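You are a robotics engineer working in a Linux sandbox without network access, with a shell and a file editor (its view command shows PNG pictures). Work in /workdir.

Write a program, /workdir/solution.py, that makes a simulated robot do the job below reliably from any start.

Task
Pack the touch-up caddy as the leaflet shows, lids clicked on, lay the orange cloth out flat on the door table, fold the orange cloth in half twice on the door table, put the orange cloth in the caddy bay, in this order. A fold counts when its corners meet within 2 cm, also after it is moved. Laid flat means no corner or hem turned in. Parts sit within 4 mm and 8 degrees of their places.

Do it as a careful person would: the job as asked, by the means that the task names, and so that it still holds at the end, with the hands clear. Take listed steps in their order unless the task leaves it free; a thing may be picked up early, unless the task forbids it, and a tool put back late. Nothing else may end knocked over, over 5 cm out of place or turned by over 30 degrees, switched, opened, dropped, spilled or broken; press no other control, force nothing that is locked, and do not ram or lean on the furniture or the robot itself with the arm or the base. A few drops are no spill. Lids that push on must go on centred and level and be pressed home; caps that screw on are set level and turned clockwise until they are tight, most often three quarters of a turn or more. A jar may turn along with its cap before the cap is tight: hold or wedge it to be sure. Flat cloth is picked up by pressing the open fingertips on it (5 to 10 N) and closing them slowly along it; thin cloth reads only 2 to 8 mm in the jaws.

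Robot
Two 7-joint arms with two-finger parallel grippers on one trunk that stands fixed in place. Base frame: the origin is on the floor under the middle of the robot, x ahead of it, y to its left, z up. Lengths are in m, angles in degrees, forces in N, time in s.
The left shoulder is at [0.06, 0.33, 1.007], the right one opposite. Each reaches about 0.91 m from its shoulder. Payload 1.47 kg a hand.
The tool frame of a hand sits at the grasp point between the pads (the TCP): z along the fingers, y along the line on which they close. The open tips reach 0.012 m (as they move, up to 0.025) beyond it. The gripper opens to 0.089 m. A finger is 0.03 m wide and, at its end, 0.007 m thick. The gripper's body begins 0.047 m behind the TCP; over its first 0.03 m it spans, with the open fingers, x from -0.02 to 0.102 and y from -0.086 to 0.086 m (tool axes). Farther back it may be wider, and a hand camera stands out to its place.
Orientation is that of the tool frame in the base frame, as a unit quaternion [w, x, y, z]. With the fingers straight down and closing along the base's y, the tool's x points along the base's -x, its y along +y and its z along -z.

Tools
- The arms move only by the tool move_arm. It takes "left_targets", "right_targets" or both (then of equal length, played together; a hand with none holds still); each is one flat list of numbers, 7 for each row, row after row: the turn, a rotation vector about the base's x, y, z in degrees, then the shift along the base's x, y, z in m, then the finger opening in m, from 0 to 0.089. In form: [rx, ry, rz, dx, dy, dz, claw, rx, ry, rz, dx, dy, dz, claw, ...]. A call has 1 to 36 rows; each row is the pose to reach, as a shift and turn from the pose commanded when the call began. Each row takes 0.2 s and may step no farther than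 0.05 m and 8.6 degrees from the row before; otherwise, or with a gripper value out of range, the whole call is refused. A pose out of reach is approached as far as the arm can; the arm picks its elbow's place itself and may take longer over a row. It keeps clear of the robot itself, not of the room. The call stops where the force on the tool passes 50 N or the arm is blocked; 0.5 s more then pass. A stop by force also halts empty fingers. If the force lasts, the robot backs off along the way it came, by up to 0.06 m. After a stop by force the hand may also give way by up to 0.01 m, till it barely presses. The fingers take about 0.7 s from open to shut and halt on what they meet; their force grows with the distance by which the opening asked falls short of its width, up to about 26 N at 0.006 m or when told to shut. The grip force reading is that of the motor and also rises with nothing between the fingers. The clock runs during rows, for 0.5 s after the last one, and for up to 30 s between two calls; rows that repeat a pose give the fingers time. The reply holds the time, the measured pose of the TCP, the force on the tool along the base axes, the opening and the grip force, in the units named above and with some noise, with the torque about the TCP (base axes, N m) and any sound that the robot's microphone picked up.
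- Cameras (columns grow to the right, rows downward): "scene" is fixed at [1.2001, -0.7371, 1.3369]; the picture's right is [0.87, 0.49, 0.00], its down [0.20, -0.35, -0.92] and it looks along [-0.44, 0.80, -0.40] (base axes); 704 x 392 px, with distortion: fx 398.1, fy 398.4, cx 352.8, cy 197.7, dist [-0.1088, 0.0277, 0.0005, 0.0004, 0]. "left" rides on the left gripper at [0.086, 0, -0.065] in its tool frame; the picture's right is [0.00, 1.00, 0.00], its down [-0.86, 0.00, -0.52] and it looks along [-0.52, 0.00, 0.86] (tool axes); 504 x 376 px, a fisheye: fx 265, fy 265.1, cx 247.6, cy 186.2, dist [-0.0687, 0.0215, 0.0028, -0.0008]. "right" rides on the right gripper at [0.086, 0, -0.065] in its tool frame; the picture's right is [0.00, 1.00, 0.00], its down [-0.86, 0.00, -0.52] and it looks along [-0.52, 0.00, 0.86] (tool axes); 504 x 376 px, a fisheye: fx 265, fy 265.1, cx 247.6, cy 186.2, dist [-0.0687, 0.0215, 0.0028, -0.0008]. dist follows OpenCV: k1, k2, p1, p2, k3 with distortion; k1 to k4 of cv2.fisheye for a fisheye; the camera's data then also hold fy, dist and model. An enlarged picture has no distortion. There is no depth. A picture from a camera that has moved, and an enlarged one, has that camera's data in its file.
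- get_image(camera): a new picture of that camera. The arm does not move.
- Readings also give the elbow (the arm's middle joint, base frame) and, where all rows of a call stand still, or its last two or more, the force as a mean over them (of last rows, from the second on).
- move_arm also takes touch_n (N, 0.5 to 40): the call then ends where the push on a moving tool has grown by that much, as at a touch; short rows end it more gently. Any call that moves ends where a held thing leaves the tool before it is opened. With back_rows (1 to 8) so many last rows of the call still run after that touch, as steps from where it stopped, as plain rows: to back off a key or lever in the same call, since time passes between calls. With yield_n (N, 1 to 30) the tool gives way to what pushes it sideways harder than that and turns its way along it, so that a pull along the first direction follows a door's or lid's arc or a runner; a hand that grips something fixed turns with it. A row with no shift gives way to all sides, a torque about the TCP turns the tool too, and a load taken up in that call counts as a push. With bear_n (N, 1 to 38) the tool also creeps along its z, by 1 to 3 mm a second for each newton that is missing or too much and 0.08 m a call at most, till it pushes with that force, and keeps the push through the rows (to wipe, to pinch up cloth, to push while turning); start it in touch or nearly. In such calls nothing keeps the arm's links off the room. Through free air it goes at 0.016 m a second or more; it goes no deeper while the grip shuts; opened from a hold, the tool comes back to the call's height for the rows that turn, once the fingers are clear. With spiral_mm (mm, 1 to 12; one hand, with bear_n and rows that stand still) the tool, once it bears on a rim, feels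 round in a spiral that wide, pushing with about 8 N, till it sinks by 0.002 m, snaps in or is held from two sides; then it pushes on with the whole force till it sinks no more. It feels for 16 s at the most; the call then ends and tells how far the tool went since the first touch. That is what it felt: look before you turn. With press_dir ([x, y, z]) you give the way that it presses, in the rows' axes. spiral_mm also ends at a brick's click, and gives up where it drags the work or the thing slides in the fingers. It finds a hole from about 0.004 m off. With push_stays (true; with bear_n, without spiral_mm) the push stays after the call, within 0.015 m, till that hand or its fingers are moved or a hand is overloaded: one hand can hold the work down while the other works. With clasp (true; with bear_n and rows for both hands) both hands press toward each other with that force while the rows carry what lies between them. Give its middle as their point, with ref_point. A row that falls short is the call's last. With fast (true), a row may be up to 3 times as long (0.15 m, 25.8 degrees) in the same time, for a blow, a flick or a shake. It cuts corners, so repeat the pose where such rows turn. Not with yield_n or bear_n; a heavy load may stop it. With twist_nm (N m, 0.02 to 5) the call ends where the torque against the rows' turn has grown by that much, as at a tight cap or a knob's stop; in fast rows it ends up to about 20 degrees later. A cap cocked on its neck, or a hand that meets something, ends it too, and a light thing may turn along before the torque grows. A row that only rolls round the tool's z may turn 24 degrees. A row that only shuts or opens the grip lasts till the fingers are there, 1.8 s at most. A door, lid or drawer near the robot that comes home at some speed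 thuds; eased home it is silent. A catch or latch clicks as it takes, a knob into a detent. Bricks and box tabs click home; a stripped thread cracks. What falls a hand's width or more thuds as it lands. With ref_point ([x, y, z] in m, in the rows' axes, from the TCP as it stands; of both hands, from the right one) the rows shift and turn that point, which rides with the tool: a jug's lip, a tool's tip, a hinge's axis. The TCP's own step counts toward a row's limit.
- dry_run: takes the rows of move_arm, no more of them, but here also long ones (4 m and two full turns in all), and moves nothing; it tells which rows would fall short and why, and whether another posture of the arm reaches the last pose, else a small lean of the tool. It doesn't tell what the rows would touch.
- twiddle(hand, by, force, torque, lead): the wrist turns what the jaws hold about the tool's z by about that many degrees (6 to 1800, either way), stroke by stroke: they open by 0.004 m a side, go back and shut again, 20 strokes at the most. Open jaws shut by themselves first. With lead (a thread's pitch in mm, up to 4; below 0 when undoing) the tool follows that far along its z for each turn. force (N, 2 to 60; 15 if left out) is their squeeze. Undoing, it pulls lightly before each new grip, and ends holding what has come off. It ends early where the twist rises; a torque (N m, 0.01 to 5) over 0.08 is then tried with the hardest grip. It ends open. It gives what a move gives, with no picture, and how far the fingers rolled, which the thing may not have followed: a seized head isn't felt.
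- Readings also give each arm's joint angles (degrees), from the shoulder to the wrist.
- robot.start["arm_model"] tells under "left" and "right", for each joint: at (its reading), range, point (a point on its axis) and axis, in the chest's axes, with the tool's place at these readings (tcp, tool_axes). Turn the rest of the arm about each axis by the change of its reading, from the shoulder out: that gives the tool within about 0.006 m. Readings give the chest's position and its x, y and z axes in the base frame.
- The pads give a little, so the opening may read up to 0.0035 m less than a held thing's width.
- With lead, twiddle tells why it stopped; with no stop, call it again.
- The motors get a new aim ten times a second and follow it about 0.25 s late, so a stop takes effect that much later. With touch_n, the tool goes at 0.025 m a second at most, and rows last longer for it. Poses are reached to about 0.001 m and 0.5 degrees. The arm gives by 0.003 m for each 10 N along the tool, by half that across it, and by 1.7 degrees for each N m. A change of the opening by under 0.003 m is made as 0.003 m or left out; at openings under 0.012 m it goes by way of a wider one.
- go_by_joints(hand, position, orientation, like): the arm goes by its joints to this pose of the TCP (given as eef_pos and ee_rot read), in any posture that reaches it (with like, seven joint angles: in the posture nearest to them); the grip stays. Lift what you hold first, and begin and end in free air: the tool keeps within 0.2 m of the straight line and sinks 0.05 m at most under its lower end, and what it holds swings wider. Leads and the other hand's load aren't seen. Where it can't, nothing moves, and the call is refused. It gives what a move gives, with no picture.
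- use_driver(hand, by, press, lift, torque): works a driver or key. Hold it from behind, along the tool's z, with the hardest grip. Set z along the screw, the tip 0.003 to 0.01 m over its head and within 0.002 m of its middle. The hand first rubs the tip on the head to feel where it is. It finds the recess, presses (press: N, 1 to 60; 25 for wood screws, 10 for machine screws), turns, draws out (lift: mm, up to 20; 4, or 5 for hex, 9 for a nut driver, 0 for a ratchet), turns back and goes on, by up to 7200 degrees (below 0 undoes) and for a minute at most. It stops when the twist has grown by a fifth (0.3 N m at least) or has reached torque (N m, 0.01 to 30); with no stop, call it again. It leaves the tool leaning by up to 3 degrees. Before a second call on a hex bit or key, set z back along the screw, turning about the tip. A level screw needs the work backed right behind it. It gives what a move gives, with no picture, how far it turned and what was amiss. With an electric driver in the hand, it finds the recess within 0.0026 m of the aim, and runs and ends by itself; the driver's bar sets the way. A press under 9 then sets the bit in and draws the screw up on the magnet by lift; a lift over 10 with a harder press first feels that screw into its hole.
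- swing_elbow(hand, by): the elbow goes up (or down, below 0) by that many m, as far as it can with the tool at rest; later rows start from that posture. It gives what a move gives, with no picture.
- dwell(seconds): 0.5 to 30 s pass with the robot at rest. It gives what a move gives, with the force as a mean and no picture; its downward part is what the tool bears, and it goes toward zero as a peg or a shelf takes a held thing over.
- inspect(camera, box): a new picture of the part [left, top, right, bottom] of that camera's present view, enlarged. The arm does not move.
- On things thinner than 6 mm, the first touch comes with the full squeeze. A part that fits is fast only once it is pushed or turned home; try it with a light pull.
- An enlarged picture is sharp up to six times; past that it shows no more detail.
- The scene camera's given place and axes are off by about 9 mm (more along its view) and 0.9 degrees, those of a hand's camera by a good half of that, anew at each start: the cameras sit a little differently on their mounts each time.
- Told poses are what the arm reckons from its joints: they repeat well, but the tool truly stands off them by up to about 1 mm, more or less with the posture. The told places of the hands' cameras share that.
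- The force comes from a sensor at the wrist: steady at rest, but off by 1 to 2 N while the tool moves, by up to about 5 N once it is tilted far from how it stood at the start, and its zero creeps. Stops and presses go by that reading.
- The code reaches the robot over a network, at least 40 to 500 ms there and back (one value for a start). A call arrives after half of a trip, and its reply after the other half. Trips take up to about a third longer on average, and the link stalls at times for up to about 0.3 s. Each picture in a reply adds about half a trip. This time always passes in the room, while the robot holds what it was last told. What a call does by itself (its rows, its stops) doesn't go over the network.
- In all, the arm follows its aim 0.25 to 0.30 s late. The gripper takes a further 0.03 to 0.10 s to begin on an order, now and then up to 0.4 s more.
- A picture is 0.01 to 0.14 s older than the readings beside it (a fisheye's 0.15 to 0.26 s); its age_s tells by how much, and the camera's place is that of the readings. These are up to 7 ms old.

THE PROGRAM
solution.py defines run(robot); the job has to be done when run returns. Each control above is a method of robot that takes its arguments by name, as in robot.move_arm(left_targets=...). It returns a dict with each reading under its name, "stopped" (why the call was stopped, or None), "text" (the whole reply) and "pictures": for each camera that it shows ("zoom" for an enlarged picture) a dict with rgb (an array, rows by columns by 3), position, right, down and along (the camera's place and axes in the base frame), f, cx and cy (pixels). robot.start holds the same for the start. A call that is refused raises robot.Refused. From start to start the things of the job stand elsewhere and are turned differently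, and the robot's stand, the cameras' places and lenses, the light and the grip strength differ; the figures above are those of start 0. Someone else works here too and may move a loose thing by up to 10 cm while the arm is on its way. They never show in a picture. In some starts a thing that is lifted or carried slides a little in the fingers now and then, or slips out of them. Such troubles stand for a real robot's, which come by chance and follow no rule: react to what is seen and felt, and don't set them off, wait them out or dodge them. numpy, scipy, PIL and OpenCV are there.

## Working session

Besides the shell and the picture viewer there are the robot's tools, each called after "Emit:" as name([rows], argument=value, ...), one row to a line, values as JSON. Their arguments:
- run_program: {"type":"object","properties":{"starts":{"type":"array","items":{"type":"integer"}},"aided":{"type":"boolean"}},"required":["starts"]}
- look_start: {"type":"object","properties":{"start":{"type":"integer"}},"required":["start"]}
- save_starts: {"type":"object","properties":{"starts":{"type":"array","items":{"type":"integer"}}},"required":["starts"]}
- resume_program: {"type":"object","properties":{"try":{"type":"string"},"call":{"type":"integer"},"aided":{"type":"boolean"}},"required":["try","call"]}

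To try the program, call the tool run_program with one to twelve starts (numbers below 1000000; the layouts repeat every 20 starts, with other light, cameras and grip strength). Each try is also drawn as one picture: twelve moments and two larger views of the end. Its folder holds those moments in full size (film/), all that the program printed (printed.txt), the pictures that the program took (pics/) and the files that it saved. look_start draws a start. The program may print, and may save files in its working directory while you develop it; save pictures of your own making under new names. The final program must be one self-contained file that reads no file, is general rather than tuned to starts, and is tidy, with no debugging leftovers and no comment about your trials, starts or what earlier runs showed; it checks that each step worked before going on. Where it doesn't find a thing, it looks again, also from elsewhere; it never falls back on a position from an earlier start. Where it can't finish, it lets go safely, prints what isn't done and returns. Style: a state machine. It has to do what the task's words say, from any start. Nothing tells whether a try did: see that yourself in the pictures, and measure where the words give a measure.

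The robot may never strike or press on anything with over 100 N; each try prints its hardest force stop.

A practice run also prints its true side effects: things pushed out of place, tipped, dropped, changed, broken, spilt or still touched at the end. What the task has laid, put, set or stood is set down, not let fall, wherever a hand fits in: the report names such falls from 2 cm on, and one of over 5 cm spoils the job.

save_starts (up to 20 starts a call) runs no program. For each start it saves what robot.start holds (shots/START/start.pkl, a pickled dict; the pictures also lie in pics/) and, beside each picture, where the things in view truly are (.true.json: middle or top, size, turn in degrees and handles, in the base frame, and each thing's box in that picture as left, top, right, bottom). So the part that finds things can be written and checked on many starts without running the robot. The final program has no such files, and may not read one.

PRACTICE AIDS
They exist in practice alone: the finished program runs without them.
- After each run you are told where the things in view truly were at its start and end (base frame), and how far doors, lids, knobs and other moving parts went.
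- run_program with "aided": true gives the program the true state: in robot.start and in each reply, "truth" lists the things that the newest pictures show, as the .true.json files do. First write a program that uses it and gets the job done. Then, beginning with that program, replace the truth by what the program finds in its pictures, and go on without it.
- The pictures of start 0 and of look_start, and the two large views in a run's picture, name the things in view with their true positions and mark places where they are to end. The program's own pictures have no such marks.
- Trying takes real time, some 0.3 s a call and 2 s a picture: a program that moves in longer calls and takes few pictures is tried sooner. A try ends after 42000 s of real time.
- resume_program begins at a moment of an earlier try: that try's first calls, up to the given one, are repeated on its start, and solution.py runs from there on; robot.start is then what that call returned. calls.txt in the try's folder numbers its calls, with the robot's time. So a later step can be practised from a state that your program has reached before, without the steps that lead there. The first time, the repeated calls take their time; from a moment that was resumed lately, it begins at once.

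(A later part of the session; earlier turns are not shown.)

Emit:
run_program(starts=[300,301,302,303,305,307,308,309,311,314,317,318], aided=true)

```text
start 300: the program ran to its end; ended at 603 s after 330 calls; force stops 0; side effects: none; picture: runs/037_start300/film.png
truly, at the start (base frame, m): white touch-up jar middle [0.47, 0.748, 0.906], turned 90.0 degrees; white wax stick middle [0.59, 0.68, 0.892], turned 90.0 degrees; sage touch-up jar middle [0.47, 0.612, 0.906], turned 90.0 degrees; sage wax stick middle [0.59, 0.748, 0.892], turned 90.0 degrees; walnut touch-up jar middle [0.47, 0.68, 0.906], turned 90.0 degrees; walnut wax stick middle [0.59, 0.612, 0.892], turned 90.0 degrees; stain marker middle [0.5, 0.646, 0.921], turned 90.0 degrees; jar lid middle [0.53, 0.612, 0.891], turned 90.0 degrees; jar lid middle [0.53, 0.68, 0.891], turned 90.0 degrees; jar lid middle [0.53, 0.748, 0.891], turned 90.0 degrees; orange cloth middle [0.712, 0.401, 0.9], its own corners [[0.725, 0.371, 0.881], [0.796, 0.436, 0.882], [0.734, 0.47, 0.916], [0.613, 0.295, 0.881]], 27% lying open; door table top [0.7, 0.5, 0.88], turned 90.0 degrees; caddy bay top [0.531, 0.68, 0.885], turned 90.0 degrees; leaflet middle [0.491, 0.071, 1.013], turned 90.0 degrees; teal t-shirt middle [0.556, -0.252, 0.918], its own corners (two of the hem, then the upper outer ends) [[0.637, -0.264, 0.882], [0.548, -0.279, 0.881], [0.537, -0.152, 0.881], [0.61, -0.328, 0.882]], the middle of its top edge [0.468, -0.192, 0.882], 16% lying open; touch-up caddy middle [0.57, 0.68, 0.892], turned 90.0 degrees
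truly, at the end (base frame, m): white touch-up jar middle [0.654, 0.609, 0.906], turned 91.0 degrees; white wax stick middle [0.701, 0.61, 0.905], turned 90.0 degrees; sage touch-up jar middle [0.654, 0.68, 0.906], turned 105.0 degrees; sage wax stick middle [0.701, 0.68, 0.905], turned 90.0 degrees; walnut touch-up jar middle [0.656, 0.75, 0.906], turned 105.0 degrees; walnut wax stick middle [0.701, 0.75, 0.905], turned 90.0 degrees; stain marker middle [0.655, 0.714, 0.921], turned 90.0 degrees; jar lid middle [0.654, 0.609, 0.927], turned 165.0 degrees; jar lid middle [0.654, 0.68, 0.927], turned -180.0 degrees; jar lid middle [0.655, 0.75, 0.928], turned 45.0 degrees; orange cloth middle [0.535, 0.687, 0.888], its own corners [[0.616, 0.617, 0.886], [0.611, 0.616, 0.886], [0.608, 0.609, 0.886], [0.599, 0.614, 0.897]], 27% lying open; door table top [0.7, 0.5, 0.88], turned 90.0 degrees; caddy bay top [0.531, 0.68, 0.885], turned 90.0 degrees; leaflet middle [0.498, 0.07, 1.013], turned 89.0 degrees; teal t-shirt middle [0.556, -0.252, 0.918], its own corners (two of the hem, then the upper outer ends) [[0.637, -0.264, 0.882], [0.548, -0.279, 0.881], [0.537, -0.152, 0.881], [0.61, -0.328, 0.882]], the middle of its top edge [0.468, -0.192, 0.882], 16% lying open

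start 301: the program ran to its end; ended at 996 s after 495 calls; force stops 0; side effects: none; picture: runs/037_start301/film.png
truly, at the start (base frame, m): white touch-up jar middle [0.47, 0.748, 0.906], turned 90.0 degrees; white wax stick middle [0.59, 0.68, 0.892], turned 90.0 degrees; sage touch-up jar middle [0.47, 0.612, 0.906], turned 90.0 degrees; sage wax stick middle [0.62, 0.719, 0.892], turned -92.0 degrees; walnut touch-up jar middle [0.47, 0.68, 0.906], turned 90.0 degrees; walnut wax stick middle [0.59, 0.612, 0.892], turned 90.0 degrees; stain marker middle [0.5, 0.646, 0.921], turned 90.0 degrees; jar lid middle [0.53, 0.612, 0.891], turned 90.0 degrees; jar lid middle [0.53, 0.68, 0.891], turned 90.0 degrees; jar lid middle [0.53, 0.748, 0.891], turned 90.0 degrees; orange cloth middle [0.627, 0.357, 0.899], its own corners [[0.664, 0.319, 0.881], [0.697, 0.411, 0.881], [0.625, 0.418, 0.924], [0.555, 0.288, 0.892]], 20% lying open; door table top [0.7, 0.5, 0.88], turned 90.0 degrees; caddy bay top [0.531, 0.68, 0.885], turned 90.0 degrees; leaflet middle [0.534, 0.081, 1.013], turned 87.0 degrees
truly, at the end (base frame, m): white touch-up jar middle [0.656, 0.609, 0.906], turned 91.0 degrees; white wax stick middle [0.701, 0.611, 0.905], turned 90.0 degrees; sage touch-up jar middle [0.654, 0.679, 0.906], turned 105.0 degrees; sage wax stick middle [0.701, 0.68, 0.905], turned -90.0 degrees; walnut touch-up jar middle [0.656, 0.751, 0.906], turned 103.0 degrees; walnut wax stick middle [0.701, 0.75, 0.905], turned 90.0 degrees; stain marker middle [0.655, 0.715, 0.921], turned 90.0 degrees; jar lid middle [0.654, 0.679, 0.927], turned -127.0 degrees; jar lid middle [0.656, 0.609, 0.927], turned 74.0 degrees; jar lid middle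 [0.656, 0.751, 0.927], turned 46.0 degrees; orange cloth middle [0.49, 0.096, 0.885], its own corners [[0.441, 0.318, 0.881], [0.569, 0.091, 0.894], [0.457, -0.07, 0.903], [0.642, 0.095, 0.91]], 48% lying open; door table top [0.7, 0.5, 0.88], turned 90.0 degrees; caddy bay top [0.531, 0.68, 0.885], turned 90.0 degrees; teal t-shirt middle [0.556, -0.252, 0.918], its own corners (two of the hem, then the upper outer ends) [[0.637, -0.264, 0.882], [0.548, -0.279, 0.881], [0.537, -0.152, 0.881], [0.61, -0.328, 0.882]], the middle of its top edge [0.468, -0.192, 0.882], 16% lying open

start 302: the program ran to its end; ended at 774 s after 393 calls; force stops 1, the hardest at 63 N; side effects: none; picture: runs/037_start302/film.png
truly, at the start (base frame, m): white touch-up jar middle [0.47, 0.698, 0.906], turned 90.0 degrees; white wax stick middle [0.59, 0.63, 0.892], turned 90.0 degrees; sage touch-up jar middle [0.47, 0.562, 0.906], turned 90.0 degrees; sage wax stick middle [0.603, 0.72, 0.892], turned 160.0 degrees; walnut touch-up jar middle [0.47, 0.63, 0.906], turned 90.0 degrees; walnut wax stick middle [0.59, 0.562, 0.892], turned 90.0 degrees; stain marker middle [0.5, 0.596, 0.921], turned 90.0 degrees; jar lid middle [0.53, 0.562, 0.891], turned 90.0 degrees; jar lid middle [0.53, 0.63, 0.891], turned 90.0 degrees; jar lid middle [0.53, 0.698, 0.891], turned 90.0 degrees; orange cloth middle [0.69, 0.305, 0.901], its own corners [[0.71, 0.289, 0.881], [0.776, 0.337, 0.884], [0.714, 0.381, 0.911], [0.618, 0.218, 0.892]], 26% lying open; door table top [0.7, 0.45, 0.88], turned 90.0 degrees; caddy bay top [0.53, 0.63, 0.885], turned 90.0 degrees; leaflet middle [0.51, 0.028, 1.013], turned 86.0 degrees; touch-up caddy middle [0.57, 0.63,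 0.892], turned 90.0 degrees; teal t-shirt middle [0.556, -0.302, 0.918], its own corners (two of the hem, then the upper outer ends) [[0.637, -0.314, 0.882], [0.548, -0.329, 0.881], [0.537, -0.202, 0.881], [0.61, -0.377, 0.882]], the middle of its top edge [0.468, -0.242, 0.882], 16% lying open
truly, at the end (base frame, m): white touch-up jar middle [0.655, 0.561, 0.906], turned 104.0 degrees; white wax stick middle [0.7, 0.561, 0.905], turned 90.0 degrees; sage touch-up jar middle [0.654, 0.63, 0.906], turned 91.0 degrees; sage wax stick middle [0.7, 0.631, 0.905], turned -90.0 degrees; walnut touch-up jar middle [0.654, 0.701, 0.906], turned 106.0 degrees; walnut wax stick middle [0.7, 0.701, 0.905], turned 90.0 degrees; stain marker middle [0.655, 0.665, 0.921], turned 89.0 degrees; jar lid middle [0.655, 0.561, 0.927], turned 165.0 degrees; jar lid middle [0.654, 0.63, 0.927], turned 75.0 degrees; jar lid middle [0.654, 0.701, 0.927], turned 45.0 degrees; orange cloth middle [0.536, 0.633, 0.888], its own corners [[0.614, 0.564, 0.886], [0.609, 0.558, 0.886], [0.61, 0.556, 0.889], [0.604, 0.562, 0.897]], 27% lying open; door table top [0.7, 0.45, 0.88], turned 90.0 degrees; caddy bay top [0.531, 0.63, 0.885], turned 90.0 degrees; leaflet middle [0.511, 0.024, 1.013], turned 85.0 degrees; teal t-shirt middle [0.556, -0.302, 0.918], its own corners (two of the hem, then the upper outer ends) [[0.637, -0.314, 0.882], [0.548, -0.329, 0.881], [0.537, -0.202, 0.881], [0.61, -0.377, 0.882]], the middle of its top edge [0.468, -0.242, 0.882], 16% lying open

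start 303: the program ran to its end; ended at 550 s after 293 calls; force stops 0; side effects: none; picture: runs/037_start303/film.png
truly, at the start (base frame, m): white touch-up jar middle [0.47, 0.748, 0.906], turned 90.0 degrees; white wax stick middle [0.59, 0.68, 0.892], turned 90.0 degrees; sage touch-up jar middle [0.47, 0.612, 0.906], turned 90.0 degrees; sage wax stick middle [0.59, 0.748, 0.892], turned 90.0 degrees; walnut touch-up jar middle [0.47, 0.68, 0.906], turned 90.0 degrees; walnut wax stick middle [0.59, 0.612, 0.892], turned 90.0 degrees; stain marker middle [0.5, 0.646, 0.921], turned 90.0 degrees; jar lid middle [0.53, 0.612, 0.891], turned 90.0 degrees; jar lid middle [0.53, 0.68, 0.891], turned 90.0 degrees; jar lid middle [0.53, 0.748, 0.891], turned 90.0 degrees; orange cloth middle [0.733, 0.427, 0.899], its own corners [[0.759, 0.375, 0.881], [0.823, 0.454, 0.882], [0.754, 0.511, 0.887], [0.638, 0.309, 0.881]], 32% lying open; door table top [0.7, 0.5, 0.88], turned 90.0 degrees; caddy bay top [0.531, 0.68, 0.885], turned 90.0 degrees; leaflet middle [0.47, 0.07, 1.013], turned 90.0 degrees; touch-up caddy middle [0.57, 0.68, 0.892], turned 90.0 degrees
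truly, at the end (base frame, m): white touch-up jar middle [0.656, 0.609, 0.906], turned 91.0 degrees; white wax stick middle [0.701, 0.61, 0.905], turned 90.0 degrees; sage touch-up jar middle [0.656, 0.681, 0.906], turned 90.0 degrees; sage wax stick middle [0.7, 0.681, 0.905], turned 90.0 degrees; walnut touch-up jar middle [0.656, 0.749, 0.906], turned 104.0 degrees; walnut wax stick middle [0.7, 0.751, 0.905], turned 90.0 degrees; stain marker middle [0.656, 0.715, 0.921], turned 105.0 degrees; jar lid middle [0.656, 0.609, 0.927], turned 165.0 degrees; jar lid middle [0.656, 0.681, 0.927], turned 60.0 degrees; jar lid middle [0.656, 0.749, 0.927], turned 45.0 degrees; orange cloth middle [0.537, 0.685, 0.888], its own corners [[0.61, 0.61, 0.888], [0.613, 0.613, 0.887], [0.617, 0.616, 0.886], [0.607, 0.616, 0.891]], 27% lying open; door table top [0.7, 0.5, 0.88], turned 90.0 degrees; caddy bay top [0.531, 0.68, 0.885], turned 90.0 degrees; leaflet middle [0.474, 0.073, 1.013], turned 90.0 degrees; teal t-shirt middle [0.556, -0.252, 0.918], its own corners (two of the hem, then the upper outer ends) [[0.637, -0.264, 0.882], [0.548, -0.279, 0.881], [0.537, -0.153, 0.881], [0.61, -0.328, 0.882]], the middle of its top edge [0.468, -0.192, 0.882], 16% lying open

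start 305: the program ran to its end; ended at 763 s after 448 calls; force stops 0; side effects: none; picture: runs/037_start305/film.png
truly, at the start (base frame, m): white touch-up jar middle [0.47, 0.748, 0.906], turned 90.0 degrees; white wax stick middle [0.59, 0.68, 0.892], turned 90.0 degrees; sage touch-up jar middle [0.47, 0.612, 0.906], turned 90.0 degrees; sage wax stick middle [0.648, 0.807, 0.887], turned 5.0 degrees; walnut touch-up jar middle [0.47, 0.68, 0.906], turned 90.0 degrees; walnut wax stick middle [0.59, 0.612, 0.892], turned 90.0 degrees; stain marker middle [0.5, 0.646, 0.921], turned 90.0 degrees; jar lid middle [0.53, 0.612, 0.891], turned 90.0 degrees; jar lid middle [0.53, 0.68, 0.891], turned 90.0 degrees; jar lid middle [0.53, 0.748, 0.891], turned 90.0 degrees; orange cloth middle [0.67, 0.346, 0.903], its own corners [[0.698, 0.319, 0.881], [0.75, 0.395, 0.888], [0.69, 0.402, 0.91], [0.567, 0.249, 0.912]], 27% lying open; door table top [0.7, 0.5, 0.88], turned 90.0 degrees; caddy bay top [0.531, 0.68, 0.885], turned 90.0 degrees; leaflet middle [0.492, 0.083, 1.013], turned 92.0 degrees; touch-up caddy middle [0.57, 0.68, 0.892], turned 90.0 degrees; teal t-shirt middle [0.556, -0.252, 0.918], its own corners (two of the hem, then the upper outer ends) [[0.637, -0.264, 0.882], [0.548, -0.279, 0.881], [0.537, -0.152, 0.881], [0.61, -0.328, 0.882]], the middle of its top edge [0.468, -0.192, 0.882], 16% lying open
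truly, at the end (base frame, m): white touch-up jar middle [0.655, 0.61, 0.906], turned 90.0 degrees; white wax stick middle [0.701, 0.61, 0.905], turned 90.0 degrees; sage touch-up jar middle [0.655, 0.679, 0.906], turned 94.0 degrees; sage wax stick middle [0.7, 0.68, 0.905], turned -90.0 degrees; walnut touch-up jar middle [0.656, 0.751, 0.906], turned 104.0 degrees; walnut wax stick middle [0.7, 0.751, 0.905], turned 90.0 degrees; stain marker middle [0.655, 0.716, 0.921], turned 91.0 degrees; jar lid middle [0.655, 0.61, 0.927], turned 165.0 degrees; jar lid middle [0.655, 0.679, 0.928], turned 59.0 degrees; jar lid middle [0.656, 0.751, 0.927], turned 45.0 degrees; orange cloth middle [0.535, 0.685, 0.888], its own corners [[0.608, 0.611, 0.894], [0.611, 0.614, 0.886], [0.609, 0.61, 0.887], [0.609, 0.609, 0.889]], 27% lying open; door table top [0.7, 0.5, 0.88], turned 90.0 degrees; caddy bay top [0.531, 0.68, 0.885], turned 90.0 degrees; leaflet middle [0.488, 0.093, 1.013], turned 101.0 degrees; teal t-shirt middle [0.556, -0.252, 0.918], its own corners (two of the hem, then the upper outer ends) [[0.637, -0.264, 0.882], [0.548, -0.279, 0.881], [0.537, -0.152, 0.881], [0.61, -0.328, 0.882]], the middle of its top edge [0.468, -0.192, 0.882], 16% lying open

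start 307: the program ran to its end; ended at 899 s after 446 calls; force stops 0; side effects: none; picture: runs/037_start307/film.png
truly, at the start (base frame, m): white touch-up jar middle [0.47, 0.748, 0.906], turned 90.0 degrees; white wax stick middle [0.59, 0.68, 0.892], turned 90.0 degrees; sage touch-up jar middle [0.47, 0.612, 0.906], turned 90.0 degrees; sage wax stick middle [0.59, 0.748, 0.892], turned 90.0 degrees; walnut touch-up jar middle [0.47, 0.68, 0.906], turned 90.0 degrees; walnut wax stick middle [0.59, 0.612, 0.892], turned 90.0 degrees; stain marker middle [0.5, 0.646, 0.921], turned 90.0 degrees; jar lid middle [0.53, 0.612, 0.891], turned 90.0 degrees; jar lid middle [0.53, 0.68, 0.891], turned 90.0 degrees; jar lid middle [0.53, 0.748, 0.891], turned 90.0 degrees; orange cloth middle [0.669, 0.398, 0.899], its own corners [[0.693, 0.358, 0.881], [0.752, 0.44, 0.881], [0.693, 0.476, 0.904], [0.582, 0.29, 0.913]], 29% lying open; door table top [0.7, 0.5, 0.88], turned 90.0 degrees; caddy bay top [0.53, 0.68, 0.885], turned 90.0 degrees; leaflet middle [0.487, 0.085, 1.013], turned 88.0 degrees; touch-up caddy middle [0.57, 0.68, 0.892], turned 90.0 degrees
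truly, at the end (base frame, m): white touch-up jar middle [0.654, 0.611, 0.906], turned 90.0 degrees; white wax stick middle [0.7, 0.611, 0.905], turned 90.0 degrees; sage touch-up jar middle [0.655, 0.682, 0.906], turned 92.0 degrees; sage wax stick middle [0.7, 0.681, 0.905], turned 90.0 degrees; walnut touch-up jar middle [0.654, 0.75, 0.906], turned 105.0 degrees; walnut wax stick middle [0.7, 0.751, 0.905], turned 91.0 degrees; stain marker middle [0.655, 0.716, 0.921], turned 90.0 degrees; jar lid middle [0.654, 0.611, 0.927], turned 165.0 degrees; jar lid middle [0.655, 0.682, 0.927], turned -179.0 degrees; jar lid middle [0.654, 0.75, 0.927], turned 45.0 degrees; orange cloth middle [0.532, 0.685, 0.888], its own corners [[0.6, 0.611, 0.899], [0.603, 0.609, 0.892], [0.606, 0.612, 0.894], [0.607, 0.614, 0.886]], 26% lying open; door table top [0.7, 0.5, 0.88], turned 90.0 degrees; caddy bay top [0.53, 0.681, 0.885], turned 90.0 degrees; leaflet middle [0.489, 0.083, 1.013], turned 87.0 degrees; teal t-shirt middle [0.556, -0.252, 0.918], its own corners (two of the hem, then the upper outer ends) [[0.637, -0.264, 0.882], [0.548, -0.279, 0.881], [0.537, -0.152, 0.881], [0.61, -0.327, 0.882]], the middle of its top edge [0.468, -0.192, 0.882], 16% lying open

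start 308: the program ran to its end; ended at 1127 s after 564 calls; force stops 0; side effects: none; picture: runs/037_start308/film.png
truly, at the start (base frame, m): white touch-up jar middle [0.47, 0.748, 0.906], turned 90.0 degrees; white wax stick middle [0.59, 0.68, 0.892], turned 90.0 degrees; sage touch-up jar middle [0.47, 0.612, 0.906], turned 90.0 degrees; sage wax stick middle [0.602, 0.749, 0.892], turned -152.0 degrees; walnut touch-up jar middle [0.47, 0.68, 0.906], turned 90.0 degrees; walnut wax stick middle [0.59, 0.612, 0.892], turned 90.0 degrees; stain marker middle [0.5, 0.646, 0.921], turned 90.0 degrees; jar lid middle [0.53, 0.612, 0.891], turned 90.0 degrees; jar lid middle [0.53, 0.68, 0.891], turned 90.0 degrees; jar lid middle [0.53, 0.748, 0.891], turned 90.0 degrees; orange cloth middle [0.641, 0.341, 0.902], its own corners [[0.662, 0.318, 0.881], [0.718, 0.388, 0.882], [0.66, 0.405, 0.929], [0.576, 0.234, 0.9]], 24% lying open; door table top [0.7, 0.5, 0.88], turned 90.0 degrees; caddy bay top [0.531, 0.68, 0.885], turned 90.0 degrees; leaflet middle [0.488, 0.073, 1.013], turned 90.0 degrees; touch-up caddy middle [0.57, 0.68, 0.892], turned 90.0 degrees; teal t-shirt middle [0.556, -0.252, 0.918], its own corners (two of the hem, then the upper outer ends) [[0.637, -0.264, 0.882], [0.548, -0.279, 0.881], [0.537, -0.152, 0.881], [0.61, -0.328, 0.882]], the middle of its top edge [0.468, -0.192, 0.882], 16% lying open
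truly, at the end (base frame, m): white touch-up jar middle [0.655, 0.61, 0.906], turned 91.0 degrees; white wax stick middle [0.7, 0.611, 0.905], turned 90.0 degrees; sage touch-up jar middle [0.656, 0.68, 0.906], turned 105.0 degrees; sage wax stick middle [0.701, 0.681, 0.905], turned -90.0 degrees; walnut touch-up jar middle [0.656, 0.75, 0.906], turned 105.0 degrees; walnut wax stick middle [0.701, 0.75, 0.905], turned 90.0 degrees; stain marker middle [0.656, 0.715, 0.921], turned 93.0 degrees; jar lid middle [0.655, 0.61, 0.927], turned 56.0 degrees; jar lid middle [0.656, 0.68, 0.927], turned 75.0 degrees; jar lid middle [0.656, 0.75, 0.927], turned 45.0 degrees; orange cloth middle [0.578, 0.111, 0.882], its own corners [[0.418, -0.038, 0.881], [0.718, -0.029, 0.88], [0.73, 0.211, 0.881], [0.432, 0.241, 0.89]], 89% lying open; door table top [0.7, 0.5, 0.88], turned 90.0 degrees; caddy bay top [0.531, 0.68, 0.885], turned 90.0 degrees; teal t-shirt middle [0.556, -0.252, 0.918], its own corners (two of the hem, then the upper outer ends) [[0.637, -0.264, 0.882], [0.548, -0.279, 0.881], [0.537, -0.152, 0.881], [0.61, -0.328, 0.882]], the middle of its top edge [0.468, -0.192, 0.882], 16% lying open

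start 309: the program ran to its end; ended at 853 s after 407 calls; force stops 0; side effects: none; picture: runs/037_start309/film.png
truly, at the start (base frame, m): white touch-up jar middle [0.47, 0.648, 0.906], turned 90.0 degrees; white wax stick middle [0.59, 0.58, 0.892], turned 90.0 degrees; sage touch-up jar middle [0.47, 0.512, 0.906], turned 90.0 degrees; sage wax stick middle [0.59, 0.648, 0.892], turned 90.0 degrees; walnut touch-up jar middle [0.47, 0.58, 0.906], turned 90.0 degrees; walnut wax stick middle [0.59, 0.512, 0.892], turned 90.0 degrees; stain marker middle [0.5, 0.546, 0.921], turned 90.0 degrees; jar lid middle [0.53, 0.512, 0.891], turned 90.0 degrees; jar lid middle [0.53, 0.58, 0.891], turned 90.0 degrees; jar lid middle [0.53, 0.648, 0.891], turned 90.0 degrees; orange cloth middle [0.695, 0.285, 0.899], its own corners [[0.718, 0.25, 0.881], [0.773, 0.331, 0.889], [0.709, 0.373, 0.901], [0.618, 0.168, 0.908]], 32% lying open; door table top [0.7, 0.4, 0.88], turned 90.0 degrees; caddy bay top [0.53, 0.58, 0.885], turned 90.0 degrees; leaflet middle [0.537, -0.015, 1.013], turned 92.0 degrees; touch-up caddy middle [0.57, 0.58, 0.892], turned 90.0 degrees
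truly, at the end (base frame, m): white touch-up jar middle [0.654, 0.509, 0.906], turned 105.0 degrees; white wax stick middle [0.7, 0.511, 0.905], turned 90.0 degrees; sage touch-up jar middle [0.655, 0.58, 0.906], turned 90.0 degrees; sage wax stick middle [0.7, 0.58, 0.905], turned 90.0 degrees; walnut touch-up jar middle [0.654, 0.65, 0.906], turned 105.0 degrees; walnut wax stick middle [0.699, 0.651, 0.905], turned 90.0 degrees; stain marker middle [0.655, 0.616, 0.921], turned 90.0 degrees; jar lid middle [0.654, 0.509, 0.927], turned 165.0 degrees; jar lid middle [0.655, 0.58, 0.927], turned 75.0 degrees; jar lid middle [0.654, 0.65, 0.927], turned 30.0 degrees; orange cloth middle [0.58, 0.02, 0.882], its own corners [[0.734, -0.131, 0.881], [0.455, -0.106, 0.907], [0.431, 0.179, 0.881], [0.734, 0.176, 0.881]], 96% lying open; door table top [0.7, 0.4, 0.88], turned 90.0 degrees; caddy bay top [0.53, 0.58, 0.885], turned 90.0 degrees; teal t-shirt middle [0.556, -0.352, 0.918], its own corners (two of the hem, then the upper outer ends) [[0.637, -0.364, 0.882], [0.548, -0.379, 0.881], [0.537, -0.252, 0.881], [0.61, -0.427, 0.882]], the middle of its top edge [0.468, -0.292, 0.882], 16% lying open

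start 311: the program ran to its end; ended at 763 s after 372 calls; force stops 0; side effects: none; picture: runs/037_start311/film.png
truly, at the start (base frame, m): white touch-up jar middle [0.47, 0.648, 0.906], turned 90.0 degrees; white wax stick middle [0.59, 0.58, 0.892], turned 90.0 degrees; sage touch-up jar middle [0.47, 0.512, 0.906], turned 90.0 degrees; sage wax stick middle [0.62, 0.718, 0.887], turned 151.0 degrees; walnut touch-up jar middle [0.47, 0.58, 0.906], turned 90.0 degrees; walnut wax stick middle [0.59, 0.512, 0.892], turned 90.0 degrees; stain marker middle [0.5, 0.546, 0.921], turned 90.0 degrees; jar lid middle [0.53, 0.512, 0.891], turned 90.0 degrees; jar lid middle [0.53, 0.58, 0.891], turned 90.0 degrees; jar lid middle [0.53, 0.648, 0.891], turned 90.0 degrees; orange cloth middle [0.691, 0.31, 0.901], its own corners [[0.721, 0.27, 0.881], [0.77, 0.352, 0.881], [0.7, 0.385, 0.92], [0.613, 0.186, 0.88]], 31% lying open; caddy bay top [0.53, 0.58, 0.885], turned 90.0 degrees; leaflet middle [0.538, -0.017, 1.013], turned 83.0 degrees
truly, at the end (base frame, m): white touch-up jar middle [0.655, 0.511, 0.906], turned 105.0 degrees; white wax stick middle [0.701, 0.511, 0.905], turned 90.0 degrees; sage touch-up jar middle [0.655, 0.581, 0.906], turned 90.0 degrees; sage wax stick middle [0.699, 0.58, 0.905], turned -90.0 degrees; walnut touch-up jar middle [0.655, 0.65, 0.906], turned 105.0 degrees; walnut wax stick middle [0.699, 0.651, 0.905], turned 90.0 degrees; stain marker middle [0.655, 0.616, 0.921], turned 91.0 degrees; jar lid middle [0.655, 0.511, 0.927], turned 159.0 degrees; jar lid middle [0.655, 0.581, 0.927], turned 75.0 degrees; jar lid middle [0.655, 0.65, 0.927], turned 45.0 degrees; orange cloth middle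 [0.599, 0.0, 0.887], its own corners [[0.579, -0.143, 0.891], [0.511, 0.052, 0.891], [0.654, 0.175, 0.881], [0.626, 0.082, 0.895]], 41% lying open; door table top [0.7, 0.4, 0.88], turned 90.0 degrees; caddy bay top [0.53, 0.58, 0.885], turned 90.0 degrees; teal t-shirt middle [0.556, -0.352, 0.918], its own corners (two of the hem, then the upper outer ends) [[0.637, -0.364, 0.882], [0.548, -0.379, 0.881], [0.537, -0.252, 0.881], [0.61, -0.427, 0.882]], the middle of its top edge [0.468, -0.292, 0.882], 16% lying open

start 314: the program ran to its end; ended at 712 s after 387 calls; force stops 0; side effects: none; picture: runs/037_start314/film.png
truly, at the start (base frame, m): white touch-up jar middle [0.47, 0.748, 0.906], turned 90.0 degrees; white wax stick middle [0.59, 0.68, 0.892], turned 90.0 degrees; sage touch-up jar middle [0.47, 0.612, 0.906], turned 90.0 degrees; sage wax stick middle [0.631, 0.823, 0.887], turned 90.0 degrees; walnut touch-up jar middle [0.47, 0.68, 0.906], turned 90.0 degrees; walnut wax stick middle [0.59, 0.612, 0.892], turned 90.0 degrees; stain marker middle [0.5, 0.646, 0.921], turned 90.0 degrees; jar lid middle [0.53, 0.612, 0.891], turned 90.0 degrees; jar lid middle [0.53, 0.68, 0.891], turned 90.0 degrees; jar lid middle [0.53, 0.748, 0.891], turned 90.0 degrees; orange cloth middle [0.73, 0.419, 0.897], its own corners [[0.741, 0.366, 0.881], [0.813, 0.435, 0.883], [0.73, 0.514, 0.881], [0.665, 0.291, 0.881]], 32% lying open; door table top [0.7, 0.5, 0.88], turned 90.0 degrees; caddy bay top [0.53, 0.68, 0.885], turned 90.0 degrees; leaflet middle [0.547, 0.077, 1.013], turned 93.0 degrees
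truly, at the end (base frame, m): white touch-up jar middle [0.656, 0.61, 0.906], turned 104.0 degrees; white wax stick middle [0.7, 0.611, 0.905], turned 90.0 degrees; sage touch-up jar middle [0.656, 0.68, 0.906], turned 105.0 degrees; sage wax stick middle [0.7, 0.681, 0.905], turned 90.0 degrees; walnut touch-up jar middle [0.654, 0.75, 0.906], turned 104.0 degrees; walnut wax stick middle [0.7, 0.75, 0.905], turned 90.0 degrees; stain marker middle [0.655, 0.715, 0.921], turned 105.0 degrees; jar lid middle [0.656, 0.61, 0.927], turned 165.0 degrees; jar lid middle [0.656, 0.679, 0.928], turned 179.0 degrees; jar lid middle [0.654, 0.75, 0.927], turned 45.0 degrees; orange cloth middle [0.538, 0.689, 0.888], its own corners [[0.611, 0.609, 0.891], [0.616, 0.616, 0.89], [0.616, 0.622, 0.886], [0.599, 0.621, 0.898]], 27% lying open; door table top [0.7, 0.5, 0.88], turned 90.0 degrees; caddy bay top [0.531, 0.68, 0.885], turned 90.0 degrees; leaflet middle [0.549, 0.075, 1.013], turned 92.0 degrees; teal t-shirt middle [0.556, -0.252, 0.918], its own corners (two of the hem, then the upper outer ends) [[0.637, -0.264, 0.882], [0.548, -0.279, 0.881], [0.537, -0.152, 0.881], [0.61, -0.327, 0.882]], the middle of its top edge [0.468, -0.192, 0.882], 16% lying open

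start 317: the program ran to its end; ended at 817 s after 384 calls; force stops 0; side effects: none; picture: runs/037_start317/film.png
truly, at the start (base frame, m): white touch-up jar middle [0.47, 0.748, 0.906], turned 90.0 degrees; white wax stick middle [0.59, 0.68, 0.892], turned 90.0 degrees; sage touch-up jar middle [0.47, 0.612, 0.906], turned 90.0 degrees; sage wax stick middle [0.638, 0.819, 0.887], turned 172.0 degrees; walnut touch-up jar middle [0.47, 0.68, 0.906], turned 90.0 degrees; walnut wax stick middle [0.59, 0.612, 0.892], turned 90.0 degrees; stain marker middle [0.5, 0.646, 0.921], turned 90.0 degrees; jar lid middle [0.53, 0.612, 0.891], turned 90.0 degrees; jar lid middle [0.53, 0.68, 0.891], turned 90.0 degrees; jar lid middle [0.53, 0.748, 0.891], turned 90.0 degrees; orange cloth middle [0.726, 0.369, 0.9], its own corners [[0.737, 0.349, 0.881], [0.798, 0.414, 0.886], [0.731, 0.457, 0.881], [0.667, 0.252, 0.881]], 29% lying open; door table top [0.7, 0.5, 0.88], turned 90.0 degrees; caddy bay top [0.53, 0.68, 0.885], turned 90.0 degrees; leaflet middle [0.47, 0.07, 1.013], turned 90.0 degrees; touch-up caddy middle [0.57, 0.68, 0.892], turned 90.0 degrees
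truly, at the end (base frame, m): white touch-up jar middle [0.655, 0.611, 0.906], turned 90.0 degrees; white wax stick middle [0.699, 0.611, 0.905], turned 90.0 degrees; sage touch-up jar middle [0.655, 0.681, 0.906], turned 102.0 degrees; sage wax stick middle [0.7, 0.681, 0.905], turned 90.0 degrees; walnut touch-up jar middle [0.655, 0.75, 0.906], turned 104.0 degrees; walnut wax stick middle [0.7, 0.751, 0.905], turned 90.0 degrees; stain marker middle [0.655, 0.715, 0.921], turned 105.0 degrees; jar lid middle [0.655, 0.611, 0.927], turned 165.0 degrees; jar lid middle [0.655, 0.681, 0.927], turned -179.0 degrees; jar lid middle [0.655, 0.75, 0.927], turned 45.0 degrees; orange cloth middle [0.603, 0.132, 0.884], its own corners [[0.729, -0.046, 0.881], [0.434, 0.038, 0.89], [0.548, 0.252, 0.882], [0.722, 0.224, 0.891]], 74% lying open; door table top [0.7, 0.5, 0.88], turned 90.0 degrees; caddy bay top [0.53, 0.68, 0.885], turned 90.0 degrees; teal t-shirt middle [0.556, -0.252, 0.918], its own corners (two of the hem, then the upper outer ends) [[0.637, -0.264, 0.882], [0.548, -0.279, 0.881], [0.537, -0.152, 0.881], [0.61, -0.327, 0.882]], the middle of its top edge [0.468, -0.192, 0.882], 16% lying open

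start 318: the program ran to its end; ended at 515 s after 285 calls; force stops 0; side effects: none; picture: runs/037_start318/film.png
truly, at the start (base frame, m): white touch-up jar middle [0.47, 0.748, 0.906], turned 90.0 degrees; white wax stick middle [0.59, 0.68, 0.892], turned 90.0 degrees; sage touch-up jar middle [0.47, 0.612, 0.906], turned 90.0 degrees; sage wax stick middle [0.59, 0.748, 0.892], turned 90.0 degrees; walnut touch-up jar middle [0.47, 0.68, 0.906], turned 90.0 degrees; walnut wax stick middle [0.59, 0.612, 0.892], turned 90.0 degrees; stain marker middle [0.5, 0.646, 0.921], turned 90.0 degrees; jar lid middle [0.53, 0.612, 0.891], turned 90.0 degrees; jar lid middle [0.53, 0.68, 0.891], turned 90.0 degrees; jar lid middle [0.53, 0.748, 0.891], turned 90.0 degrees; orange cloth middle [0.625, 0.361, 0.899], its own corners [[0.645, 0.331, 0.881], [0.704, 0.403, 0.881], [0.65, 0.435, 0.913], [0.544, 0.243, 0.884]], 28% lying open; door table top [0.7, 0.5, 0.88], turned 90.0 degrees; caddy bay top [0.531, 0.68, 0.885], turned 90.0 degrees; leaflet middle [0.502, 0.077, 1.013], turned 88.0 degrees
truly, at the end (base frame, m): white touch-up jar middle [0.655, 0.61, 0.906], turned 105.0 degrees; white wax stick middle [0.701, 0.61, 0.905], turned 90.0 degrees; sage touch-up jar middle [0.655, 0.679, 0.906], turned 92.0 degrees; sage wax stick middle [0.701, 0.68, 0.905], turned 90.0 degrees; walnut touch-up jar middle [0.656, 0.749, 0.906], turned 105.0 degrees; walnut wax stick middle [0.7, 0.75, 0.905], turned 91.0 degrees; stain marker middle [0.656, 0.714, 0.921], turned 91.0 degrees; jar lid middle [0.655, 0.61, 0.927], turned 165.0 degrees; jar lid middle [0.655, 0.679, 0.927], turned 75.0 degrees; jar lid middle [0.656,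 0.749, 0.927], turned 45.0 degrees; orange cloth middle [0.536, 0.685, 0.888], its own corners [[0.613, 0.61, 0.886], [0.608, 0.612, 0.888], [0.618, 0.619, 0.886], [0.609, 0.615, 0.886]], 27% lying open; door table top [0.7, 0.5, 0.88], turned 90.0 degrees; caddy bay top [0.531, 0.68, 0.885], turned 90.0 degrees; leaflet middle [0.503, 0.074, 1.013], turned 87.0 degrees; teal t-shirt middle [0.556, -0.252, 0.918], its own corners (two of the hem, then the upper outer ends) [[0.637, -0.264, 0.882], [0.548, -0.279, 0.881], [0.537, -0.152, 0.881], [0.61, -0.328, 0.882]], the middle of its top edge [0.468, -0.192, 0.882], 16% lying open
```

```bash
cd /workdir; for s in 300 301 302 303 305 307 308 309 311 314 317 318; do echo "== $s: $(grep -E '^(AT|TROUBLE|ERROR|UNDONE|FLIP)' runs/037_start$s/log.txt | cut -c1-90 | tr '\n' '|')"; done; cat tmp/lg.py
```

```text
== 300: AT note_place 28|AT fold_first 70|AT bring_back 92|UNDONE [] 602.9 94|
== 301: FLIP 18|AT note_place 55|TROUBLE CAP |UNDONE ['laying the cloth flat', 'folding the cloth twice', 'putting the cloth in the bay'|
== 302: AT note_place 30|AT fold_first 91|AT bring_back 108|UNDONE [] 774.2 109|
== 303: AT note_place 30|AT fold_first 54|AT bring_back 76|UNDONE [] 549.7 79|
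== 305: AT note_place 41|AT fold_first 71|AT fold_first 88|AT bring_back 106|UNDONE [] 763.4 107|
== 307: AT note_place 32|AT fold_first 71|AT fold_first 125|AT bring_back 143|UNDONE [] 898.9 144|
== 308: FLIP 23|AT note_place 83|TROUBLE CAP |UNDONE ['laying the cloth flat', 'folding the cloth twice', 'putting the cloth in the bay'|
== 309: AT note_place 31|AT fold_first 72|TROUBLE CAP |UNDONE ['laying the cloth flat', 'folding the cloth twice', 'putting the cloth in the bay'|
== 311: AT note_place 27|TROUBLE CAP |UNDONE ['laying the cloth flat', 'folding the cloth twice', 'putting the cloth in the bay'|
== 314: AT note_place 31|AT fold_first 82|AT bring_back 103|UNDONE [] 712.4 104|
== 317: AT note_place 35|TROUBLE CAP |UNDONE ['laying the cloth flat', 'folding the cloth twice', 'putting the cloth in the bay'|
== 318: AT note_place 29|AT fold_first 46|AT bring_back 67|UNDONE [] 515.2 69|
import sys,re
run=sys.argv[1]
for s in sys.argv[2:]:
    print('==',s); on=False; out=[]
    for l in open(f'/workdir/runs/{run}_start{s}/log.txt'):
        if l.startswith('SEE'):
            m=re.match(r'SEE (\d+) (\S+) (.*?) t (\S+) share (\S+) sides \[(.*?)\] gaps \[(.*?)\] (\S+) d \[(.*?)\]',l)
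            d=sorted(float(x) for x in m[9].split()); g=max(float(x) for x in m[7].split())
            out.append(f"[{m[1]}:{float(m[5]):.2f} g{g:.0f}"+(f" e{d[0]:.0f}/{d[4]:.0f}" if float(m[5])>.8 else f" F{d[5]:.0f}" if 'second' in m[2] or 'bay' in m[2] else '')+"]")
        elif l.startswith('taut'): p=l.split(); out.append(p[1][:4]+p[2][0]+p[3][1:])
        elif l.startswith('stroke'): out.append('s')
        elif l.startswith('one hand'): out.append('1h')
        elif l.startswith('folded'): out.append('FOLD')
        elif l.startswith('stowed'): out.append('STOW')
        elif l.startswith('pinch') and (not l.startswith('pinch None') or re.search(r', 0\.000\d?\)|, 0\.0\)',l)): out.append('xP')
        elif l.startswith('  !move') and ("['" in l): out.append('!('+l.split("['")[1][:45]+')')
        elif l.startswith(('ERROR','PACKED')): out.append(l[:8].strip()); 
        if l.startswith('PACKED'): out=[]
    print(' '.join(out))
```

```bash
cd /workdir; python tmp/lg.py 037 300 301 302 303 305 307 308 309 311 314 317 318; cat tmp/fl.py | head -30
```

```text
== 300
!(heard: snap']
) [0:0.28 g18] [1:0.28 g19] 1h [2:0.36 g65] 1h [3:0.33 g50] 1h [4:0.34 g103] 1h [5:0.42 g48] diagT.291 [6:0.67 g146] hemF.223 [7:0.95 g11 e273/420] squaF.191 [8:0.97 g9 e282/422] squaF.223 [9:1.00 g7 e302/431] FOLD [11:0.51 g8] FOLD [17:0.26 g3 F14] STOW [23:0.26 g7 F20]
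== 301
[0:0.20 g19] 1h [1:0.36 g19] [2:0.36 g29] 1h [3:0.38 g16] hemF.239 [4:0.52 g29] 1h [5:0.51 g28] diagT.364 [6:0.45 g137] hemF.189 [7:0.91 g23 e244/350] squaF.209 [8:0.99 g22 e286/405] squaF.22 [9:1.00 g21 e293/408] squaF.222 [10:1.01 g20 e293/410] squaF.225 [11:1.01 g22 e295/411] squaF.224 [12:1.01 g21 e295/413] 1h [13:0.45 g154] xP [14:0.45 g139] diagT.337 [15:0.48 g198] [16:0.48 g199]
== 302
[0:0.26 g26] 1h [1:0.46 g84] [2:0.46 g82] 1h [3:0.48 g38] 1h [4:0.50 g121] xP [5:0.53 g124] xP [6:0.54 g65] 1h [7:0.36 g46] 1h !(row 4 (left hand): the force on the tool pass) [8:0.45 g47] diagT.309 [9:0.63 g37] hemF.174 [10:0.84 g26 e214/359] squaF.222 [11:1.01 g17 e296/405] squaF.224 [12:1.02 g19 e293/400] squaF.223 [13:1.02 g8 e304/431] FOLD [15:0.52 g9] FOLD [21:0.26 g3 F13] STOW [27:0.26 g4 F15]
== 303
[0:0.32 g28] [1:0.31 g26] 1h [2:0.46 g23] 1h [3:0.55 g49] diagT.338 [4:0.53 g212] hemF.223 [5:1.02 g5 e302/435] FOLD [7:0.52 g6] FOLD [13:0.26 g4 F7] STOW [19:0.26 g6 F11]
== 305
!(left hand out of reach, approached as far as ) !(heard: snap']
) [0:0.27 g28] 1h [1:0.44 g28] [2:0.44 g31] 1h [3:0.36 g42] diagT.316 [4:0.49 g171] hemF.206 [5:0.84 g6 e233/378] squaF.221 [6:1.01 g7 e307/435] FOLD [8:0.50 g23] [9:0.51 g24] hemT.221 [10:1.00 g5 e301/429] squaF.222 [11:1.02 g6 e310/441] FOLD [13:0.52 g8] FOLD [19:0.26 g3 F10] STOW [25:0.26 g4 F9]
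== 307
!(row 4 (left hand): the held thing left the to) [0:0.30 g35] 1h [1:0.29 g41] [2:0.30 g38] 1h [3:0.36 g39] 1h [4:0.62 g126] hemF.212 [5:0.89 g16 e255/372] squaF.238 [6:0.97 g30 e254/364] squaF.223 [7:1.00 g11 e289/430] squaF.206 [8:1.02 g10 e304/434] FOLD [10:0.51 g14] [11:0.51 g14] hemF.224 [12:0.51 g6] hemF.176 [13:0.36 g22] 1h [14:0.32 g24] 1h [15:0.37 g52] 1h [16:0.37 g75] diagT.301 [17:0.33 g121] hemF.157 [18:0.73 g23] squaF.175 [19:0.85 g8 e233/381] squaF.225 [20:1.00 g6 e297/424] FOLD [22:0.51 g7] FOLD [28:0.26 g4 F15] STOW [34:0.26 g4 F15] !(row 11 (right hand): the held thing left the )
== 308
[0:0.23 g20] 1h [1:0.31 g49] [2:0.32 g50] 1h [3:0.35 g25] 1h [4:0.56 g128] diagT.348 [5:0.64 g180] hemF.19 [6:0.95 g15 e239/370] squaF.222 [7:0.95 g13 e248/368] squaF.223 [8:0.97 g6 e280/413] squaF.207 [9:0.92 g19 e240/393] [10:0.92 g19 e240/393]
== 309
!(left hand out of reach, approached as far as ) [0:0.32 g33] 1h [1:0.51 g32] [2:0.49 g37] 1h [3:0.67 g23] 1h [4:0.60 g167] diagT.363 [5:0.59 g203] hemF.223 [6:0.98 g14 e283/424] squaF.208 [7:1.00 g8 e305/437] squaF.219 [8:1.00 g8 e304/433] squaF.222 [9:1.00 g8 e303/436] FOLD [11:0.49 g8] [12:0.49 g8] diagT.269 [13:0.65 g34] hemF.222 [14:0.98 g8 e293/425] squaF.221 [15:0.99 g8 e301/428] squaF.208 [16:0.96 g13 e227/370] xP [17:0.96 g21 e232/382] 1h [18:0.62 g63] diagT.352 [19:0.48 g187] hemF.197 [20:0.48 g174] hemF.238 [21:0.96 g39 e281/385] squaF.223 [22:0.99 g34 e281/398] [23:0.99 g35 e281/398]
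== 311
!(head pan, tilt: [9.1, 47.0]']
) !(head pan, tilt: [9.1, 47.0]']
) !(head pan, tilt: [9.1, 47.0]']
) [0:0.33 g49] [1:0.33 g48] 1h [2:0.39 g22] 1h [3:0.36 g40] diagT.296 [4:0.50 g153] hemF.158 [5:0.78 g18] squaF.207 [6:0.70 g15] squaF.209 [7:0.74 g27] squaF.211 [8:0.74 g12] squaF.205 [9:0.73 g13] squaF.223 [10:0.77 g17] 1h [11:0.37 g98] diagT.29 [12:0.48 g140] hemF.191 [13:0.78 g10] squaF.223 [14:0.82 g10 e193/337] squaF.227 [15:0.81 g15 e196/340] squaF.226 [16:0.81 g21 e188/317] squaF.208 [17:0.82 g23 e177/316] squaF.193 [18:0.79 g15] 1h [19:0.41 g101] [20:0.41 g100]
== 314
!(heard: snap']
) [0:0.33 g42] 1h [1:0.49 g131] [2:0.49 g134] 1h [3:0.36 g88] 1h [4:0.45 g41] 1h [5:0.62 g48] diagT.282 [6:0.52 g116] hemF.223 [7:1.02 g13 e300/424] squaF.222 [8:1.03 g14 e300/424] squaF.223 [9:1.03 g14 e299/424] squaF.224 [10:1.03 g14 e299/424] squaF.223 [11:1.01 g6 e298/428] FOLD [13:0.52 g6] FOLD [19:0.26 g6 F18] STOW [25:0.26 g6 F21]
== 317
[0:0.28 g25] 1h [1:0.28 g62] [2:0.31 g60] 1h [3:0.28 g41] 1h [4:0.34 g34] diagT.316 [5:0.42 g143] hemF.154 [6:0.41 g151] hemF.202 [7:0.51 g129] diagT.375 [8:0.46 g127] hemF.177 [9:0.77 g25] squaT.241 [10:0.98 g30 e270/361] squaF.225 [11:1.01 g17 e295/411] squaF.223 [12:1.01 g16 e289/414] squaF.224 [13:1.00 g6 e305/421] squaF.225 [14:0.99 g7 e294/420] 1h [15:0.54 g118] diagT.32 [16:0.51 g148] hemF.199 [17:0.77 g20] [18:0.77 g20]
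== 318
!(heard: snap', 'row 4 (left hand): the held th) [0:0.27 g29] 1h [1:0.24 g39] [2:0.27 g66] 1h [3:0.61 g18] hemF.223 [4:1.03 g5 e309/437] FOLD [6:0.52 g5] FOLD [12:0.26 g2 F11] STOW [18:0.27 g6 F12]
import re,sys,numpy as np,pickle
for s in sys.argv[2:]:
    R=f'/workdir/runs/{sys.argv[1]}_start{s}'; print('==',s); O={}
    try:
        h=open(R+'/outlines.pkl','rb')
        while True: d=pickle.load(h); O[d['n']]=d['C']
    except (EOFError,OSError): pass
    on=True; prev=None
    f=lambda C:' | '.join('%d %d %d'%tuple(c) for c in ((C-(0,0,.88))*1e3).round())
    for l in open(R+'/log.txt'):
        if l.startswith('> fold_first'): on=True; print('flat'.ljust(26),f(prev)) if prev is not None else 0
        if l.startswith(('> look_at','> find_heap')): on=False
        m=re.search(r'\[\[.*\]\]',l)
        if l.startswith('SEE'): prev=C=O[int(l.split()[1])]; tag=l.split()[1]+' '+l.split()[2]+' S=%d'%(np.linalg.norm(C[:,None]-C,axis=2).max()*1e3)
        elif m and l.startswith(('SHOT','NEAR','corner')): C=np.array(eval(m[0])); tag=l[:m.start()].replace('SHOT ','').replace('NEAR ','').replace('0.00','')[:26]
        else:
            if on and l.startswith(('  !move','END','ERROR')): print(l.strip()[:200])
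            continue
        if on: print(tag.ljust(26),f(C))
```

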